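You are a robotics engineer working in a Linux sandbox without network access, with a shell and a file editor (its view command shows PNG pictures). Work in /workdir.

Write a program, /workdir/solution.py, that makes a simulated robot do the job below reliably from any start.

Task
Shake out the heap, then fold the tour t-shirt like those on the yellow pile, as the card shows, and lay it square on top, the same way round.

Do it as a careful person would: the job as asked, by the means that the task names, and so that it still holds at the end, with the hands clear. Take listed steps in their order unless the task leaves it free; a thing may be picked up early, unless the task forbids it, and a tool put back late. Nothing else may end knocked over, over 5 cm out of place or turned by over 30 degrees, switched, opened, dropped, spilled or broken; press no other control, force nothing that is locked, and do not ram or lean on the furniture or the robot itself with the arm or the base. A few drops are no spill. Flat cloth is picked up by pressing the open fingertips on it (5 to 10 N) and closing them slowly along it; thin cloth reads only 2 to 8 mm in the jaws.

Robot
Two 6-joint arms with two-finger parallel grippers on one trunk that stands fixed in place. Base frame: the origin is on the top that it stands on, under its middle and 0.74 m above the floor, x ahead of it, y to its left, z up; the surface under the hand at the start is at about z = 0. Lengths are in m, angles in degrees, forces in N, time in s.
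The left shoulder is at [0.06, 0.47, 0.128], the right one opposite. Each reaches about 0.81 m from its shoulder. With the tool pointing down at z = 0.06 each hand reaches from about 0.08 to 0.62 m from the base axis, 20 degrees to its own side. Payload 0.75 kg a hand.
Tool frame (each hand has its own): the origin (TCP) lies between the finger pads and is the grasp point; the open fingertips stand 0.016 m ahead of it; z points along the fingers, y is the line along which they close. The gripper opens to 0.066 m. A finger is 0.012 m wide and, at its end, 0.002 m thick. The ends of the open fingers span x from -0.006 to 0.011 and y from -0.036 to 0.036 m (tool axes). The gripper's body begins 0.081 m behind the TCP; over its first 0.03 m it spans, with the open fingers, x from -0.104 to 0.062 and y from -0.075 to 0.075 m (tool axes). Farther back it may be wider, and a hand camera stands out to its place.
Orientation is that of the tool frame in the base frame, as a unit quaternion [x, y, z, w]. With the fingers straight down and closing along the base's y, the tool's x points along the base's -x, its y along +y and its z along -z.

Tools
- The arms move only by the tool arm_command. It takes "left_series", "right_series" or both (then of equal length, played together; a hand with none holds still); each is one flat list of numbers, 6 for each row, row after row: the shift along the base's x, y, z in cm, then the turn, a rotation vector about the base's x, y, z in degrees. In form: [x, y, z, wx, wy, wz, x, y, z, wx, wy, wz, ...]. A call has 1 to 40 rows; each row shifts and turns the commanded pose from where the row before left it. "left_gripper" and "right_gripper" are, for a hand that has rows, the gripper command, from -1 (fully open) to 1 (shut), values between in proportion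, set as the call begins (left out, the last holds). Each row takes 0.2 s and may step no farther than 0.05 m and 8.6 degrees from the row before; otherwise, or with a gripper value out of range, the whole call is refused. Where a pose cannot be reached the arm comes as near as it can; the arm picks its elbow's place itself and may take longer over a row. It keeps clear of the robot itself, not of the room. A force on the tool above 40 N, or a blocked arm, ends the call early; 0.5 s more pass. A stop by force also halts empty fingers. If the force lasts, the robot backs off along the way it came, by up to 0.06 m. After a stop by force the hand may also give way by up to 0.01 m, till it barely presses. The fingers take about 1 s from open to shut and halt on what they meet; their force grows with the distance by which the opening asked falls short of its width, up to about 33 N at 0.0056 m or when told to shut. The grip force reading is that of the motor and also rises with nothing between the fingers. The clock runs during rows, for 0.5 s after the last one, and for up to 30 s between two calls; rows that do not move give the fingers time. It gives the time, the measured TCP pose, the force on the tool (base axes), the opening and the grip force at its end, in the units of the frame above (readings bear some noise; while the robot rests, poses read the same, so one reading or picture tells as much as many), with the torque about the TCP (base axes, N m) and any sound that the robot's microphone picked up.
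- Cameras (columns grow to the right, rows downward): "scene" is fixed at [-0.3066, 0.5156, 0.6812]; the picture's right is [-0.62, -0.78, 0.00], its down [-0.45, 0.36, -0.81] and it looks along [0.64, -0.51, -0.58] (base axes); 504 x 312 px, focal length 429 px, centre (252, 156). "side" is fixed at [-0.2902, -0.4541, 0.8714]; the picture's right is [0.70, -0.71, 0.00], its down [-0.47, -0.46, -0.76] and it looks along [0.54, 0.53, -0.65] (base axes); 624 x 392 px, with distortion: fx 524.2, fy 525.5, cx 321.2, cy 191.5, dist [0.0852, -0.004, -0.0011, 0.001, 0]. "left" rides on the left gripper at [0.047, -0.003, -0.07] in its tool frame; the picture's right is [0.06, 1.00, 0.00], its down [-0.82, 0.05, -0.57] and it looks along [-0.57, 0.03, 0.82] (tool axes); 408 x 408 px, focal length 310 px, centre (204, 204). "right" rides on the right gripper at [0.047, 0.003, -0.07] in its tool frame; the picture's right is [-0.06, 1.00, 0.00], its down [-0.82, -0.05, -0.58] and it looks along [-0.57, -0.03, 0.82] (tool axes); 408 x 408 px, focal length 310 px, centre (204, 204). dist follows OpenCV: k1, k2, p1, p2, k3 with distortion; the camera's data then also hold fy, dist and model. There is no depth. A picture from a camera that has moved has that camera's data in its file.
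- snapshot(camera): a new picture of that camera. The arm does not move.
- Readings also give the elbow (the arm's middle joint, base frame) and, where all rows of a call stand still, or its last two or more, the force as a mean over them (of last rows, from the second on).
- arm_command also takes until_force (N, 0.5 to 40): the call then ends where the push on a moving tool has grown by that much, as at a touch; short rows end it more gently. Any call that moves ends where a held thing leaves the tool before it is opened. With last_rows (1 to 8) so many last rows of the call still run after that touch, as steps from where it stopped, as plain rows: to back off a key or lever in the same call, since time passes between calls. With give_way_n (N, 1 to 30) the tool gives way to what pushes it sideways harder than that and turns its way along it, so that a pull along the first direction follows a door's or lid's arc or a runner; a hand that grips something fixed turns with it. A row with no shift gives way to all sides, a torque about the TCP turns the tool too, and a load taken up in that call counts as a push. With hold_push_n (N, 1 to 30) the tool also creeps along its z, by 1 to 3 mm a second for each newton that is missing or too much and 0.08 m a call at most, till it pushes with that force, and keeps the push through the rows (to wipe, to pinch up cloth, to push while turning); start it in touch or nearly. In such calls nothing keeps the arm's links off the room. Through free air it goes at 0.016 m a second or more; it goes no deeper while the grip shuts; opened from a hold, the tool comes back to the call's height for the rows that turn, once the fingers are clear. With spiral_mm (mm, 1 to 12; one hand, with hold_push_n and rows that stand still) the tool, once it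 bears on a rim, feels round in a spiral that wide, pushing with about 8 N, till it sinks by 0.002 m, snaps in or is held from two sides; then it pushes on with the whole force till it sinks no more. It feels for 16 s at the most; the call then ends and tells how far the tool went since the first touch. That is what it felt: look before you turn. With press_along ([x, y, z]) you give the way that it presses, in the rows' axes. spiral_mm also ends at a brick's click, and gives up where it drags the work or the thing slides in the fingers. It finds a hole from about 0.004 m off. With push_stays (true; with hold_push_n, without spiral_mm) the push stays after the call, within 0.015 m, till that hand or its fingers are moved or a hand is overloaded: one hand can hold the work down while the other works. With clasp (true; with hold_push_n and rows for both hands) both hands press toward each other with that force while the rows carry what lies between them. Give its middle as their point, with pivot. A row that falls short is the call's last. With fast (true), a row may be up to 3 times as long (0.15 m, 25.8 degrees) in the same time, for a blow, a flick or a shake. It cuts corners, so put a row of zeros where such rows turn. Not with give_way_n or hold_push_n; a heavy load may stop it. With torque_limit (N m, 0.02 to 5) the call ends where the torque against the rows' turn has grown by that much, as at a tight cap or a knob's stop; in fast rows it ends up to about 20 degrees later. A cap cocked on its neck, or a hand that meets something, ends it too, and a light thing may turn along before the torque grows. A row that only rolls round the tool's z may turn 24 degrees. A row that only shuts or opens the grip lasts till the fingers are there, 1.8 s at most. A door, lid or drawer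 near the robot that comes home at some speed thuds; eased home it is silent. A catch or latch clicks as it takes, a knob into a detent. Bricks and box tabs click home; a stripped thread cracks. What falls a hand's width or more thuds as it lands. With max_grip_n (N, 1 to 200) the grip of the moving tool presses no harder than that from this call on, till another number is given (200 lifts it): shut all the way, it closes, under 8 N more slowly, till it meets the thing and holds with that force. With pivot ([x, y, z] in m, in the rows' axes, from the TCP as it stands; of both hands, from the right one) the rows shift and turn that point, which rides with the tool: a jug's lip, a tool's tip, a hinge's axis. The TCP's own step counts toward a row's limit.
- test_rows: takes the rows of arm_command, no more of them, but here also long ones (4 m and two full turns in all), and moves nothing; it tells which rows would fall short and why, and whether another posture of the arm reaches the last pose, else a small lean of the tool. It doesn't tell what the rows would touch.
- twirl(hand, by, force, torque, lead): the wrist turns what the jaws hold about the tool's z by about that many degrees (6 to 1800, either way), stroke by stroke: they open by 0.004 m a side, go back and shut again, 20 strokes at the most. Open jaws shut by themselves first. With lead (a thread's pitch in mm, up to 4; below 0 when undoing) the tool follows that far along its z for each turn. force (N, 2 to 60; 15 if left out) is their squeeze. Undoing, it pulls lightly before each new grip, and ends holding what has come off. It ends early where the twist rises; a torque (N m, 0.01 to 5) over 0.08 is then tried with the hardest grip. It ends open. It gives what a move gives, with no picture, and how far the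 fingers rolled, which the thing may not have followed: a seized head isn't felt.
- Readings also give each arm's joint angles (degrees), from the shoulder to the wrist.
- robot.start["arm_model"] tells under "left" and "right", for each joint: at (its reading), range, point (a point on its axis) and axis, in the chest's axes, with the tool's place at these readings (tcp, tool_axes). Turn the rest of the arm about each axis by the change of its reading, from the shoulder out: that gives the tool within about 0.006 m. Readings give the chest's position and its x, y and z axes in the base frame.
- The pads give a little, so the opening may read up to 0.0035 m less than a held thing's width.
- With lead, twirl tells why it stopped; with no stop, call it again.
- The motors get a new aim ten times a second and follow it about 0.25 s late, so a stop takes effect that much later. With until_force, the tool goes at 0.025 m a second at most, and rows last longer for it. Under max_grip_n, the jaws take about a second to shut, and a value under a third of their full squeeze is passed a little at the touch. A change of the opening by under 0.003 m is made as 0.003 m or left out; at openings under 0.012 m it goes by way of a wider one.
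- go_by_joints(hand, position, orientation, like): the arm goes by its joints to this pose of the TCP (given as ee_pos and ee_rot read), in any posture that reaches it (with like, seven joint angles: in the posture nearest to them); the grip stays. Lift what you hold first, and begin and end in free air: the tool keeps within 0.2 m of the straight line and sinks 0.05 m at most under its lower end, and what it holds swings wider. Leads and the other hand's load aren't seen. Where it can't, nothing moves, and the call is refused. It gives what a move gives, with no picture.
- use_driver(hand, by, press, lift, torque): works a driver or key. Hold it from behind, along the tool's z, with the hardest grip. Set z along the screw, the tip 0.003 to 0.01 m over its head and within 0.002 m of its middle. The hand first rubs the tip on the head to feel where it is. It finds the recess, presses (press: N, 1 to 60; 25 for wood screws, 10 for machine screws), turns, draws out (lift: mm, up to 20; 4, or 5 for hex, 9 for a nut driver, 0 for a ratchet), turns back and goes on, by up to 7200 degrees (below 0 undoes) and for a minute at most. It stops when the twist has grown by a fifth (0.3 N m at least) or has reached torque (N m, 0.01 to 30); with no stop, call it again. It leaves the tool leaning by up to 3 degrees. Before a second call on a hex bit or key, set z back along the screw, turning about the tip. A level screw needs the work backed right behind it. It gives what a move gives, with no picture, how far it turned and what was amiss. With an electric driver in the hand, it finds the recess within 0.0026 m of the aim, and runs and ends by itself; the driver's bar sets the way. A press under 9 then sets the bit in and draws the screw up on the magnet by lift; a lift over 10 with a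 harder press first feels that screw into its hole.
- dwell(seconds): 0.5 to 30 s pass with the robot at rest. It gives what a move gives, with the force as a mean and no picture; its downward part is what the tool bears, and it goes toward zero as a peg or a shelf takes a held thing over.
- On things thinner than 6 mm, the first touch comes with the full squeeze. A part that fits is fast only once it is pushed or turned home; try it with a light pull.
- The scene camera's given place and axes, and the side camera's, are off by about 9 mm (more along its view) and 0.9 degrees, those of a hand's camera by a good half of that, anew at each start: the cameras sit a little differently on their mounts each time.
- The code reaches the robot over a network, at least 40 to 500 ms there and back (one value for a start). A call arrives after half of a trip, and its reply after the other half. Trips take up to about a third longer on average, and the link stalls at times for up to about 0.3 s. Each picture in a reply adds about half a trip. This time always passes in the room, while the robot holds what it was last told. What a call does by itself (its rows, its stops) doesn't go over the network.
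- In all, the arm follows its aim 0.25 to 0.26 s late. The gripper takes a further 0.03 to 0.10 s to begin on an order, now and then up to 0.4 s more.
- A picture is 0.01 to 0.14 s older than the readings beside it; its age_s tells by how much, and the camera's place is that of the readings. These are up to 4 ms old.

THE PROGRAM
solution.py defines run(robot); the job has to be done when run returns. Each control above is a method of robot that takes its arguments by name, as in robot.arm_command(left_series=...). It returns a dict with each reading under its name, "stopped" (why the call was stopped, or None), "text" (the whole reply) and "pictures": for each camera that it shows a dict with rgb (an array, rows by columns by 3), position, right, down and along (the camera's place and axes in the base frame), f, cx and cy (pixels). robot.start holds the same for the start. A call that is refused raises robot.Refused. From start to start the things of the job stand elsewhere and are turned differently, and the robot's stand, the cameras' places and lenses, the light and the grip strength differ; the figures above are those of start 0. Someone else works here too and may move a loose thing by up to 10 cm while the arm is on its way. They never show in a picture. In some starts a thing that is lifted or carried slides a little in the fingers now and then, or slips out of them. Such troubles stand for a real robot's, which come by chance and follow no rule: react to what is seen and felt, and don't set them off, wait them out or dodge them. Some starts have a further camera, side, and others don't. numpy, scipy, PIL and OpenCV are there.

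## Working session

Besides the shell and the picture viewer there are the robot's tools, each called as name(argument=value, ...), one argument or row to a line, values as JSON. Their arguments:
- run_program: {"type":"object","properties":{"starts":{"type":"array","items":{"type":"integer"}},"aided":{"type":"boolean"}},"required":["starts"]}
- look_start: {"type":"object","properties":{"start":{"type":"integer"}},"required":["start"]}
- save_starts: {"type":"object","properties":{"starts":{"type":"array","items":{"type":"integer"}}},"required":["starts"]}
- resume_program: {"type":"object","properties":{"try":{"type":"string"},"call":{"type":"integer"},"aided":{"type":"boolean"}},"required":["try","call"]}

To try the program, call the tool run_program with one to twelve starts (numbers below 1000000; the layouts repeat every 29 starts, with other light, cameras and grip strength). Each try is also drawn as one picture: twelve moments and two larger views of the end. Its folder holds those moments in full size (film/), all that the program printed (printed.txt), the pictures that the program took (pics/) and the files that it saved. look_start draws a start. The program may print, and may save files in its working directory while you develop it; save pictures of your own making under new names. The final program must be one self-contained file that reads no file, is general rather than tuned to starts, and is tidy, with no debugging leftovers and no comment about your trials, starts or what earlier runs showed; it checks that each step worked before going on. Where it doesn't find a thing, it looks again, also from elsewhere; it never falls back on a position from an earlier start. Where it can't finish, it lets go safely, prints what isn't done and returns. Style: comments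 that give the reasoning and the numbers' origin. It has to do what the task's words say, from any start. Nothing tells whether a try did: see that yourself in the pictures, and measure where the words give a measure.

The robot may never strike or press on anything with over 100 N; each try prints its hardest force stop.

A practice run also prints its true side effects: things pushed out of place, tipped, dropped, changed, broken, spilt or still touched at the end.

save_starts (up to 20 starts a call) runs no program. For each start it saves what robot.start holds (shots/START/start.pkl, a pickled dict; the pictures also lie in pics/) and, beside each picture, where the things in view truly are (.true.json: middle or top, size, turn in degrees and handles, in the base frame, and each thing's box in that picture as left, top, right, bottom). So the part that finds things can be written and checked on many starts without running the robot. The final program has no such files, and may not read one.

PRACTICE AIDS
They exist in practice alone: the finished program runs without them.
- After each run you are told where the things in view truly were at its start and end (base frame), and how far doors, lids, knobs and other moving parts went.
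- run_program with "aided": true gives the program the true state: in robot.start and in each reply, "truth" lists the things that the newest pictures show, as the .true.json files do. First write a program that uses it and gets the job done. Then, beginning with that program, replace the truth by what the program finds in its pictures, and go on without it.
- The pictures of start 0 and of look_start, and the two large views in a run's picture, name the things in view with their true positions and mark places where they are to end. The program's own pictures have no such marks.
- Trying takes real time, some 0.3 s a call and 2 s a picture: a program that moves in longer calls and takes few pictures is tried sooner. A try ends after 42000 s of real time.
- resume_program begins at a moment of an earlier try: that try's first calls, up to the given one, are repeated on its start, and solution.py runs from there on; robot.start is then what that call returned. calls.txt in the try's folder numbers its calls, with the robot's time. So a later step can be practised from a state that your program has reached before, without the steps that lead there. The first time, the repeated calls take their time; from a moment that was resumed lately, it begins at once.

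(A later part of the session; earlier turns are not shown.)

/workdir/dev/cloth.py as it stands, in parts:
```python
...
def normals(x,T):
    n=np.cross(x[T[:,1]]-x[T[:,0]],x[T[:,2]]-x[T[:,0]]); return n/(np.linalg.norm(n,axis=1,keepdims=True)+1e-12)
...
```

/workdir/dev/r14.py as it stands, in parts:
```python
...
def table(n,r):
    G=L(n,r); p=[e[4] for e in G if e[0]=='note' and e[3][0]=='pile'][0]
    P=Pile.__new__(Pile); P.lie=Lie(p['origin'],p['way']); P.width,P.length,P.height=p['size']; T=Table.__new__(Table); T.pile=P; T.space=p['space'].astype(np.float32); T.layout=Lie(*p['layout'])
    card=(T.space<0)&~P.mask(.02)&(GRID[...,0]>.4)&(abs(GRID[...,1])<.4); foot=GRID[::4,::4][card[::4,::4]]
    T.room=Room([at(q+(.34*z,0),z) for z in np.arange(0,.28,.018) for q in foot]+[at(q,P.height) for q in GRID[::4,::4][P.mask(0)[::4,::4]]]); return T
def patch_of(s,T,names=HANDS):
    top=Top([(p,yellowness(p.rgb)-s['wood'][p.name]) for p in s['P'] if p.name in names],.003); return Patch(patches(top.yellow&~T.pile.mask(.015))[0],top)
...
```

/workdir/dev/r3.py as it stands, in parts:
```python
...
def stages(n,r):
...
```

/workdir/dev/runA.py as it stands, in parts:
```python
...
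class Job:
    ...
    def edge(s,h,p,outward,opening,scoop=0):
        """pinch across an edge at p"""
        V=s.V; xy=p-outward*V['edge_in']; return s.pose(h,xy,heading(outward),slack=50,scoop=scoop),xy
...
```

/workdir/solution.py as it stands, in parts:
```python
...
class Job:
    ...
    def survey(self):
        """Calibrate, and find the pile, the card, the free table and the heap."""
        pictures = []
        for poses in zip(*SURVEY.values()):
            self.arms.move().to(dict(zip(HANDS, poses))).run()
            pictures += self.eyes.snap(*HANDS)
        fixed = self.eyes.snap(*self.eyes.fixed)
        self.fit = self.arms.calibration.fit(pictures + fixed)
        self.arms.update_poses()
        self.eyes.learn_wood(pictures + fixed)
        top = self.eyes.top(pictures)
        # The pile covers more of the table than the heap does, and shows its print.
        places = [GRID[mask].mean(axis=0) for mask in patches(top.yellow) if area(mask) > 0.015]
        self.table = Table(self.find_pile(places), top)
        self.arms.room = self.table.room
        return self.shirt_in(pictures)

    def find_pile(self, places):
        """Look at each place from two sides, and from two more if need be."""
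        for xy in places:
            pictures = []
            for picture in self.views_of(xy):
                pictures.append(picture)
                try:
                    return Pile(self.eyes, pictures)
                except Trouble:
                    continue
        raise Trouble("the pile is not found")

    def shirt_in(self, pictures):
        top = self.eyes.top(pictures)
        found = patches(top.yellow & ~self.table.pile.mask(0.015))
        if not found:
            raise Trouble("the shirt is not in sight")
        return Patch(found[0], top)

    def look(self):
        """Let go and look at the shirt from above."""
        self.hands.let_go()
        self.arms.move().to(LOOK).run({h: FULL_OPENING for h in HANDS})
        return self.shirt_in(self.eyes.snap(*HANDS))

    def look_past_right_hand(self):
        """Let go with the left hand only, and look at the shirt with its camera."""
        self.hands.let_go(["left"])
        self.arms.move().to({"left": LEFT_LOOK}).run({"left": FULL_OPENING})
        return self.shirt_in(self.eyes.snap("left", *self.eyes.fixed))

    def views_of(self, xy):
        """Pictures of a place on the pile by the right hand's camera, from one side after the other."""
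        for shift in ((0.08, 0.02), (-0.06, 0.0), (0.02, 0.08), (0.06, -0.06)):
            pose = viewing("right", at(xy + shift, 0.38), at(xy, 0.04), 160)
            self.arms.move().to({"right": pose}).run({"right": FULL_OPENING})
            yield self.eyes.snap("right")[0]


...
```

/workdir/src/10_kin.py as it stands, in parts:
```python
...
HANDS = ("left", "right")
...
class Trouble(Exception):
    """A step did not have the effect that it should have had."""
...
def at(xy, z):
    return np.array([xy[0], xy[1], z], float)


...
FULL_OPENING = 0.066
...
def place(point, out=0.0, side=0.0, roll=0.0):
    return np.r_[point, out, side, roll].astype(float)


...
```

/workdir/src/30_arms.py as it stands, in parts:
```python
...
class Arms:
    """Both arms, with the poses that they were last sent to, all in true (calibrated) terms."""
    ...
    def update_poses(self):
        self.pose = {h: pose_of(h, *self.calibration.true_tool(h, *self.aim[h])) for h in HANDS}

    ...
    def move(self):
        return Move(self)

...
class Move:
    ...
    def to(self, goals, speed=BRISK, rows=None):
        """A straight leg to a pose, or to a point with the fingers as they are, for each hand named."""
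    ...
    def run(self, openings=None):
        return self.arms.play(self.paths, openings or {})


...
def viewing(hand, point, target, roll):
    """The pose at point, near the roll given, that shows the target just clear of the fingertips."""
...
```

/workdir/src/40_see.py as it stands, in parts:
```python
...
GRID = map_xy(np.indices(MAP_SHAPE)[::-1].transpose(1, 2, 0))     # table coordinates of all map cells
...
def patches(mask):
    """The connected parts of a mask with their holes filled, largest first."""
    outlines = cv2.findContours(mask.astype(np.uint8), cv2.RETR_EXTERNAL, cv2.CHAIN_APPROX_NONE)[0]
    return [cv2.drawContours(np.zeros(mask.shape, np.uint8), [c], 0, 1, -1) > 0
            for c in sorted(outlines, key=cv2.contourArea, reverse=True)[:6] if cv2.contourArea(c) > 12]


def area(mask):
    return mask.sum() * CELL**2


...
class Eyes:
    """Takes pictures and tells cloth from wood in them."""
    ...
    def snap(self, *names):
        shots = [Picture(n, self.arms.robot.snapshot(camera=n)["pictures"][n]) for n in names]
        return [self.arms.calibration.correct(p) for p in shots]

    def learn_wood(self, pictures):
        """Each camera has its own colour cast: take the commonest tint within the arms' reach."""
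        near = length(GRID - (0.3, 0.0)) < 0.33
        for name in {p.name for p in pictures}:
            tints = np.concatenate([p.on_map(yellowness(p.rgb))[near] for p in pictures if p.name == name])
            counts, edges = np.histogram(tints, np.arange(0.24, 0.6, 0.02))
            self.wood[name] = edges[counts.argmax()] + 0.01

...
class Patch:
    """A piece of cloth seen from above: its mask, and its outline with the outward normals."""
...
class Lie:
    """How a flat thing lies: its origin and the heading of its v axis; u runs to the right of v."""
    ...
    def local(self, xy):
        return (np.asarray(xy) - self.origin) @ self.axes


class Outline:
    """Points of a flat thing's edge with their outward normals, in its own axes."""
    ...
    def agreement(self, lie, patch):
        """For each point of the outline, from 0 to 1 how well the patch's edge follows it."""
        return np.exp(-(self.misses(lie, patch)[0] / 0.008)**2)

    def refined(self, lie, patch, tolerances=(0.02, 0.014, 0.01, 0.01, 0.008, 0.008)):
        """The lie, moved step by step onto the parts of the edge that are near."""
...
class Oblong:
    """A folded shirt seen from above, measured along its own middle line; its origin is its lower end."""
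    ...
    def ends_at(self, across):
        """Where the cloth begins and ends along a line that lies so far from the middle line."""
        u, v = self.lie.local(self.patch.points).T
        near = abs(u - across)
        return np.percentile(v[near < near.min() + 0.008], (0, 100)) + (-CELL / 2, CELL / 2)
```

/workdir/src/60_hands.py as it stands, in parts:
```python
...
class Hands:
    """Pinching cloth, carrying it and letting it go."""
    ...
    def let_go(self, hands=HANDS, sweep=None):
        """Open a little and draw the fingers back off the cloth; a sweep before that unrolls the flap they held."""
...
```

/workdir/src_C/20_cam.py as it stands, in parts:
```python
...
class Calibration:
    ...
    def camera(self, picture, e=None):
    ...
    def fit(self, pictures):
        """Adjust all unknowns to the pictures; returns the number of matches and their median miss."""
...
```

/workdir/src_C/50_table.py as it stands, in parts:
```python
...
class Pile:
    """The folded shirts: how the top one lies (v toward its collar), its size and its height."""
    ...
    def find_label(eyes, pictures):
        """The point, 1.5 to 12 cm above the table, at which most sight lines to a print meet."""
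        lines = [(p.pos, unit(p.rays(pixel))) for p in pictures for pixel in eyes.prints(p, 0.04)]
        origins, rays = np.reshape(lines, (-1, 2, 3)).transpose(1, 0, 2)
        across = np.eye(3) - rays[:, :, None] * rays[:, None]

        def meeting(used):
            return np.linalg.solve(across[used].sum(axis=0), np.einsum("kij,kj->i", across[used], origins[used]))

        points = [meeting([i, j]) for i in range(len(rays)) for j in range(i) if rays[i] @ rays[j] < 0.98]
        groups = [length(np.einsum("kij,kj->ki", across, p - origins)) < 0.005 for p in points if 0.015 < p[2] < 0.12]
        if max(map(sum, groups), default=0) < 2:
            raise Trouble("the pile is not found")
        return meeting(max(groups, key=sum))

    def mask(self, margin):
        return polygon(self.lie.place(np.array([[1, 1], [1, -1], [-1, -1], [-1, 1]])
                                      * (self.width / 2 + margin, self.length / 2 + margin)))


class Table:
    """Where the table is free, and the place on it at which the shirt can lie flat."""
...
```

View /workdir/view/a.jpg

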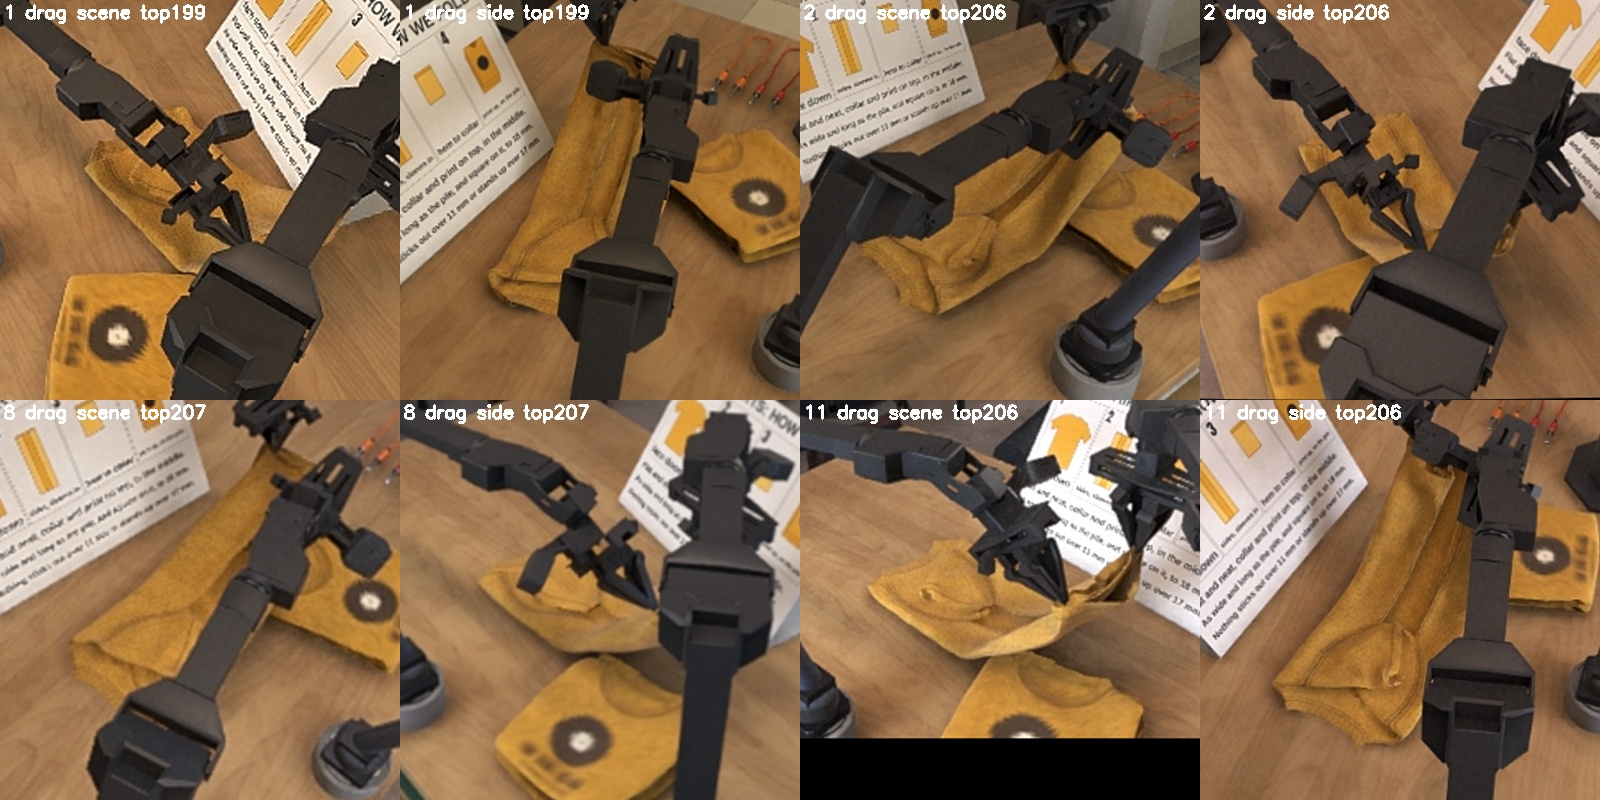

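```bash
cd /workdir; cat > src/70_job.py <<'E'
# --------------------------------------------------------------------- job

# Poses from which the two hand cameras together see all of the table between pile, card and edge.
LOOK = {"left": place((0.37, 0.31, 0.49), 38, -9, -162), "right": place((0.18, -0.04, 0.48), 48, 24, 148)}
LEFT_LOOK = place((0.22, 0.26, 0.55), 46, -18, -153)      # the most that the left one sees alone
PARK = {"left": place((0.35, 0.42, 0.3), roll=-90), "right": place((0.28, -0.33, 0.3), roll=90)}
# Views of the table with much lean and roll between them, which the calibration needs.
SURVEY = {"left": [place((0.3, 0.3, 0.25), -20), place((0.33, 0.1, 0.22), -10), place((0.33, 0.1, 0.22), roll=-80),
                   place((0.2, 0.2, 0.42), 30, 0, -165), place((0.45, 0.44, 0.42), 35, 0, -165), LOOK["left"]],
          "right": [place((0.3, -0.35, 0.25), -20), place((0.3, -0.2, 0.22), -10), place((0.3, -0.2, 0.22), roll=80),
                    place((0.33, -0.17, 0.42), 30, 0, 165), place((0.1, -0.22, 0.42), 30, 0, 165), LOOK["right"]]}


class OutOfSight(Trouble):
    """No cloth lies on the table beside the pile."""


class Job:
    """The robot's arms, eyes and hands, and what they have found on the table."""

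    def __init__(self, robot):
        self.arms = Arms(robot)
        self.eyes, self.hands = Eyes(self.arms), Hands(self.arms)
        self.table = None

    def survey(self):
        """Calibrate, and find the pile, the card, the free table and the heap."""
        pictures = []
        for poses in zip(*SURVEY.values()):
            self.arms.move().to(dict(zip(HANDS, poses))).run()
            pictures += self.eyes.snap(*HANDS)
        fixed = self.eyes.snap(*self.eyes.fixed)
        self.fit = self.arms.calibration.fit(pictures + fixed)
        self.arms.update_poses()
        self.eyes.learn_wood(pictures + fixed)
        top = self.eyes.top(pictures)
        # The pile covers more of the table than the heap does, and shows its print.
        places = [GRID[mask].mean(axis=0) for mask in patches(top.yellow) if area(mask) > 0.015]
        self.table = Table(self.find_pile(places), top)
        self.arms.room = self.table.room
        return self.shirt_in(pictures)

    def find_pile(self, places):
        """Look at each place from two sides, and from two more if need be."""
        for xy in places:
            pictures = []
            for picture in self.views_of(xy):
                pictures.append(picture)
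                try:
                    return Pile(self.eyes, pictures)
                except Trouble:
                    continue
        raise Trouble("the pile is not found")

    def shirt_in(self, pictures):
        top = self.eyes.top(pictures)
        found = patches(top.yellow & ~self.table.pile.mask(0.015))
        if not found or area(found[0]) < 0.002:
            raise OutOfSight("the shirt is not in sight")
        return Patch(found[0], top)

    def look(self):
        """Let go and look at the shirt from above."""
        self.hands.let_go()
        self.arms.move().to(LOOK).run({h: FULL_OPENING for h in HANDS})
        return self.shirt_in(self.eyes.snap(*HANDS))

    def look_past_right_hand(self):
        """Let go with the left hand only, and look at the shirt with its camera."""
        self.hands.let_go(["left"])
        self.arms.move().to({"left": LEFT_LOOK}).run({"left": FULL_OPENING})
        return self.shirt_in(self.eyes.snap("left", *self.eyes.fixed))

    def views_of(self, xy):
        """Pictures of a place on the pile by the right hand's camera, from one side after the other."""
        for shift in ((0.08, 0.02), (-0.06, 0.0), (0.02, 0.08), (0.06, -0.06)):
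            pose = viewing("right", at(xy + shift, 0.38), at(xy, 0.04), 160)
            self.arms.move().to({"left": PARK["left"], "right": pose}).run({"right": FULL_OPENING})
            yield self.eyes.snap("right")[0]
E
cat > dev/r15.py <<'E'
# collar after the drag, by the fixed cameras; strips and bundles by Oblong
from r14 import *
r=sys.argv[1]
for n in eval(sys.argv[2]):
    T=table(n,r); S=stages(n,r)
    for i,s in enumerate(S):
        if s['stage']=='side1':
            O=Oblong(patch_of(s,T),90); print(n,'strip len %.0f way %.1f'%(O.length*1e3,O.lie.way),(O.widths*1e3).round().astype(int),'pile %.0f %.0f'%(T.pile.width*1e3,T.pile.length*1e3)); neck=O.lie.local(s['tr']['neck'][:2]); strip=O
        if s['stage']=='hem':
            O=Oblong(patch_of(s,T),90); print(n,'bundle len %.0f way %.1f'%(O.length*1e3,O.lie.way),(O.widths*1e3).round().astype(int),(O.ends_at(-.062)*1e3).round(),(O.ends_at(.062)*1e3).round())
        if s['stage']=='drag':
            uv=strip.lie.local(strip.patch.edge); k=uv[:,1]>strip.length-.08; end=Outline(uv[k][::2],(strip.patch.normals@strip.lie.axes)[k][::2]); true=np.array(s['tr']['neck'][:2])
            g=Lie(strip.lie.place(strip.lie.local(true)*(0,1)-neck*(0,1)+(0,-.012)),strip.lie.way)
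            for names in(('scene',),('side',),('scene','side')):
                p=patch_of(s,T,names); l=end.refined(g,p); print('   ',names,'err',(1e3*(l.local(true)-neck)).round(1),'u moved %.0f turn %.1f agree %.2f'%(1e3*g.local(true)[0]-1e3*neck[0],l.way-g.way,end.agreement(l,p).mean()))
E
cd dev; python3 r15.py 010 "[1,2,3,8,11,18,21,23,28]"
```

```text
1 strip len 472 way 102.0 [185 188 188 191 194 197 194 199 202] pile 209 234
    ('scene',) err [-9.5 -1. ] u moved 3 turn -1.6 agree 0.34
    ('side',) err [-8.  -1.6] u moved 3 turn -1.8 agree 0.34
    ('scene', 'side') err [-8.7 -1.2] u moved 3 turn -1.3 agree 0.67
1 bundle len 252 way 99.8 [202 200 198 200 203 204 204 205 204] [ -0. 256.] [  0. 253.]
2 strip len 470 way 89.6 [176 176 176 178 184 186 188 198 204] pile 208 232
    ('scene',) err [-4.7 -2.1] u moved 5 turn -1.5 agree 0.46
    ('side',) err [-0.7 -2.5] u moved 5 turn -0.8 agree 0.23
    ('scene', 'side') err [-3.7 -1.8] u moved 5 turn -1.5 agree 0.75
2 bundle len 246 way 88.8 [190 190 192 194 196 200 200 200 200] [  0. 252.] [  1. 247.]
3 strip len 481 way 87.4 [188 190 190 195 194 197 197 201 203] pile 207 231
8 strip len 479 way 90.4 [160 164 168 176 182 188 198 208 208] pile 208 232
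    ('scene',) err [-2.7  0.5] u moved 23 turn -1.7 agree 0.48
    ('side',) err [19.1  7.8] u moved 23 turn -0.4 agree 0.05
    ('scene', 'side') err [-2.  1.] u moved 23 turn -0.8 agree 0.59
8 bundle len 251 way 89.4 [188 192 196 198 202 204 206 204 206] [  3. 255.] [  2. 253.]
11 strip len 483 way 83.2 [190 191 192 196 200 203 205 210 219] pile 210 232
    ('scene',) err [-8.   1.1] u moved 3 turn -0.9 agree 0.31
    ('side',) err [-3.5  1.3] u moved 3 turn -1.1 agree 0.76
    ('scene', 'side') err [-2.7  2. ] u moved 3 turn -0.8 agree 0.79
11 bundle len 252 way 85.1 [207 208 207 208 210 211 215 218 219] [ -0. 256.] [  2. 256.]
18 strip len 479 way 101.2 [183 186 187 189 191 191 197 202 208] pile 206 230
21 strip len 478 way 90.2 [176 180 182 184 186 188 194 204 210] pile 206 229
23 strip len 481 way 91.5 [176 178 186 190 192 194 194 198 202] pile 207 230
28 strip len 480 way 93.0 [161 168 176 179 184 192 200 211 217] pile 206 232
```

```bash
cd /workdir; ls -la . src dev runs | head -120; wc -l src/*
```

```text
.:
total 136
drwxr-xr-x 12 agent agent  4096 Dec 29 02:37 .
drwxr-xr-x 22 root  root   4096 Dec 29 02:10 ..
drwxr-xr-x  2 agent agent  4096 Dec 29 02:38 dev
drwxr-xr-x  3 agent agent  4096 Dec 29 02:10 old
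drwxr-xr-x  2 agent agent  4096 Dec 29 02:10 pics
drwxr-xr-x 59 agent agent  4096 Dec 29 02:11 runs
drwxr-xr-x 31 agent agent  4096 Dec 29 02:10 shots
-rw-r--r--  1 agent agent 80466 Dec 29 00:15 solution.py
drwxr-xr-x  2 agent agent  4096 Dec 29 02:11 src
drwxr-xr-x  2 agent agent  4096 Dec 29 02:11 src_B
drwxr-xr-x  2 agent agent  4096 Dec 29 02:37 src_C
drwxr-xr-x  3 agent agent  4096 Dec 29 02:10 start0
drwxr-xr-x  2 agent agent  4096 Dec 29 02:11 view

dev:
total 380
drwxr-xr-x  2 agent agent  4096 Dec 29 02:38 .
drwxr-xr-x 12 agent agent  4096 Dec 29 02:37 ..
-rw-r--r--  1 agent agent  3573 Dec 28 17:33 ba0.py
-rw-r--r--  1 agent agent  1732 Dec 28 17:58 ba1.py
-rw-r--r--  1 agent agent   393 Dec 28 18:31 build.py
-rw-r--r--  1 agent agent  3279 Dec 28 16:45 cal_run.py
-rw-r--r--  1 agent agent  1985 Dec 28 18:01 card.py
-rw-r--r--  1 agent agent 15778 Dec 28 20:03 cloth.py
-rw-r--r--  1 agent agent   756 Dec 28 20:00 cmp.py
-rw-r--r--  1 agent agent   981 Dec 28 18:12 col.py
-rw-r--r--  1 agent agent  2501 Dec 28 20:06 cov.py
-rw-r--r--  1 agent agent  1005 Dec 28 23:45 cov2.py
-rw-r--r--  1 agent agent   562 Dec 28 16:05 crop.py
-rw-r--r--  1 agent agent   502 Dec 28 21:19 d1.py
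-rw-r--r--  1 agent agent   527 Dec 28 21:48 d2.py
-rw-r--r--  1 agent agent   641 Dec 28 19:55 dims.py
-rw-r--r--  1 agent agent   876 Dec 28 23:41 ds.py
-rw-r--r--  1 agent agent   315 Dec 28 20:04 dur.py
-rw-r--r--  1 agent agent  1776 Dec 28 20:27 e1.py
-rw-r--r--  1 agent agent  3185 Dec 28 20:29 ex.py
-rw-r--r--  1 agent agent  1727 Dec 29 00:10 f1.py
-rw-r--r--  1 agent agent   517 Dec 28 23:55 f2.py
-rw-r--r--  1 agent agent   761 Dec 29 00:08 f3.py
-rw-r--r--  1 agent agent 13289 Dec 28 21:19 fake.py
-rw-r--r--  1 agent agent  1034 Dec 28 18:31 goA.py
-rw-r--r--  1 agent agent  4329 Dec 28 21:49 goB.py
-rw-r--r--  1 agent agent  4823 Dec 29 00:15 goC.py
-rw-r--r--  1 agent agent   615 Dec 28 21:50 goS.py
-rw-r--r--  1 agent agent   633 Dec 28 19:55 hang.py
-rw-r--r--  1 agent agent  9470 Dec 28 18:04 jit.py
-rw-r--r--  1 agent agent  1026 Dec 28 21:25 k1.py
-rw-r--r--  1 agent agent  1635 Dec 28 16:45 kin.py
-rw-r--r--  1 agent agent  1552 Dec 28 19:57 lay.py
-rw-r--r--  1 agent agent   347 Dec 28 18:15 lib.py
-rw-r--r--  1 agent agent  1361 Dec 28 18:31 logged.py
-rw-r--r--  1 agent agent   687 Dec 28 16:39 m.py
-rw-r--r--  1 agent agent  1140 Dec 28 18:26 many.py
-rw-r--r--  1 agent agent   997 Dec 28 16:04 mont.py
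-rw-r--r--  1 agent agent  2802 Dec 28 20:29 o1.py
-rw-r--r--  1 agent agent  2534 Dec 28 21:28 o2.py
-rw-r--r--  1 agent agent  2548 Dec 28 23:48 o3.py
-rw-r--r--  1 agent agent   494 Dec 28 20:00 pick.py
-rw-r--r--  1 agent agent  1388 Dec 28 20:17 pile0.py
-rw-r--r--  1 agent agent   905 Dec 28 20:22 pile1.py
-rw-r--r--  1 agent agent   156 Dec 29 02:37 prof.py
-rw-r--r--  1 agent agent   749 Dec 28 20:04 q.py
-rw-r--r--  1 agent agent   277 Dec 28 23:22 q2.py
-rw-r--r--  1 agent agent  1132 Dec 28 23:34 q3.py
-rw-r--r--  1 agent agent   896 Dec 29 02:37 q4.py
-rw-r--r--  1 agent agent   723 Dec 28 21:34 r1.py
-rw-r--r--  1 agent agent   917 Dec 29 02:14 r10.py
-rw-r--r--  1 agent agent  1567 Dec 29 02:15 r11.py
-rw-r--r--  1 agent agent   884 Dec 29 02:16 r12.py
-rw-r--r--  1 agent agent  1185 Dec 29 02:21 r13.py
-rw-r--r--  1 agent agent  1755 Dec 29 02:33 r14.py
-rw-r--r--  1 agent agent  1300 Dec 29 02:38 r15.py
-rw-r--r--  1 agent agent  1030 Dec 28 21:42 r2.py
-rw-r--r--  1 agent agent  2643 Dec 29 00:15 r3.py
-rw-r--r--  1 agent agent   760 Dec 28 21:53 r4.py
-rw-r--r--  1 agent agent  1770 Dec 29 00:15 r5.py
-rw-r--r--  1 agent agent  1031 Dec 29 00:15 r6.py
-rw-r--r--  1 agent agent   758 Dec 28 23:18 r7.py
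-rw-r--r--  1 agent agent   747 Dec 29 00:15 r8.py
-rw-r--r--  1 agent agent   838 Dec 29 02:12 r9.py
-rw-r--r--  1 agent agent  1258 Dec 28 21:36 rl.py
-rw-r--r--  1 agent agent 12814 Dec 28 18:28 runA.py
-rw-r--r--  1 agent agent  1537 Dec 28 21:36 s1.py
-rw-r--r--  1 agent agent   617 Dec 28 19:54 sheet.py
-rw-r--r--  1 agent agent   410 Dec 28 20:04 st.py
-rw-r--r--  1 agent agent   837 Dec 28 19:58 surv.py
-rw-r--r--  1 agent agent   671 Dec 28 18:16 sv.py
-rw-r--r--  1 agent agent   725 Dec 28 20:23 t1.py
-rw-r--r--  1 agent agent  2259 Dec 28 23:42 t2.py
-rw-r--r--  1 agent agent  1023 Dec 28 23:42 t3.py
-rw-r--r--  1 agent agent  1371 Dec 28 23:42 t4.py
-rw-r--r--  1 agent agent   641 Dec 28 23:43 t5.py
-rw-r--r--  1 agent agent  1611 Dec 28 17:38 tips.py
-rw-r--r--  1 agent agent  1193 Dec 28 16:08 top.py
-rw-r--r--  1 agent agent  1270 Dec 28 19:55 tops.py
-rw-r--r--  1 agent agent   847 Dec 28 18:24 tryA.py
-rw-r--r--  1 agent agent   460 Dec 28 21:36 tryB.py
-rw-r--r--  1 agent agent   598 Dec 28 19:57 zoom.py

runs:
total 236
drwxr-xr-x 59 agent agent 4096 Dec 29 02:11 .
drwxr-xr-x 12 agent agent 4096 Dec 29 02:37 ..
drwxr-xr-x  3 agent agent 4096 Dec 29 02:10 003_start22
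drwxr-xr-x  2 agent agent 4096 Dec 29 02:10 004_start3
drwxr-xr-x  2 agent agent 4096 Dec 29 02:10 005_start3
drwxr-xr-x  2 agent agent 4096 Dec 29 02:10 006_start0
drwxr-xr-x  2 agent agent 4096 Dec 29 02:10 006_start1
drwxr-xr-x  2 agent agent 4096 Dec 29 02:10 006_start11
drwxr-xr-x  2 agent agent 4096 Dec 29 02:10 006_start12
drwxr-xr-x  2 agent agent 4096 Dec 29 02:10 006_start14
drwxr-xr-x  2 agent agent 4096 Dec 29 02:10 006_start18
drwxr-xr-x  2 agent agent 4096 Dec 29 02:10 006_start21
drwxr-xr-x  2 agent agent 4096 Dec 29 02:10 006_start23
drwxr-xr-x  2 agent agent 4096 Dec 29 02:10 006_start28
drwxr-xr-x  2 agent agent 4096 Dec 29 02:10 006_start5
drwxr-xr-x  2 agent agent 4096 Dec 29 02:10 006_start8
  162 src/10_kin.py
  242 src/20_cam.py
  195 src/30_arms.py
  253 src/40_see.py
   75 src/50_table.py
  154 src/60_hands.py
   79 src/70_job.py
  231 src/72_spread.py
  145 src/74_fold.py
   21 src/76_run.py
 1557 total
```

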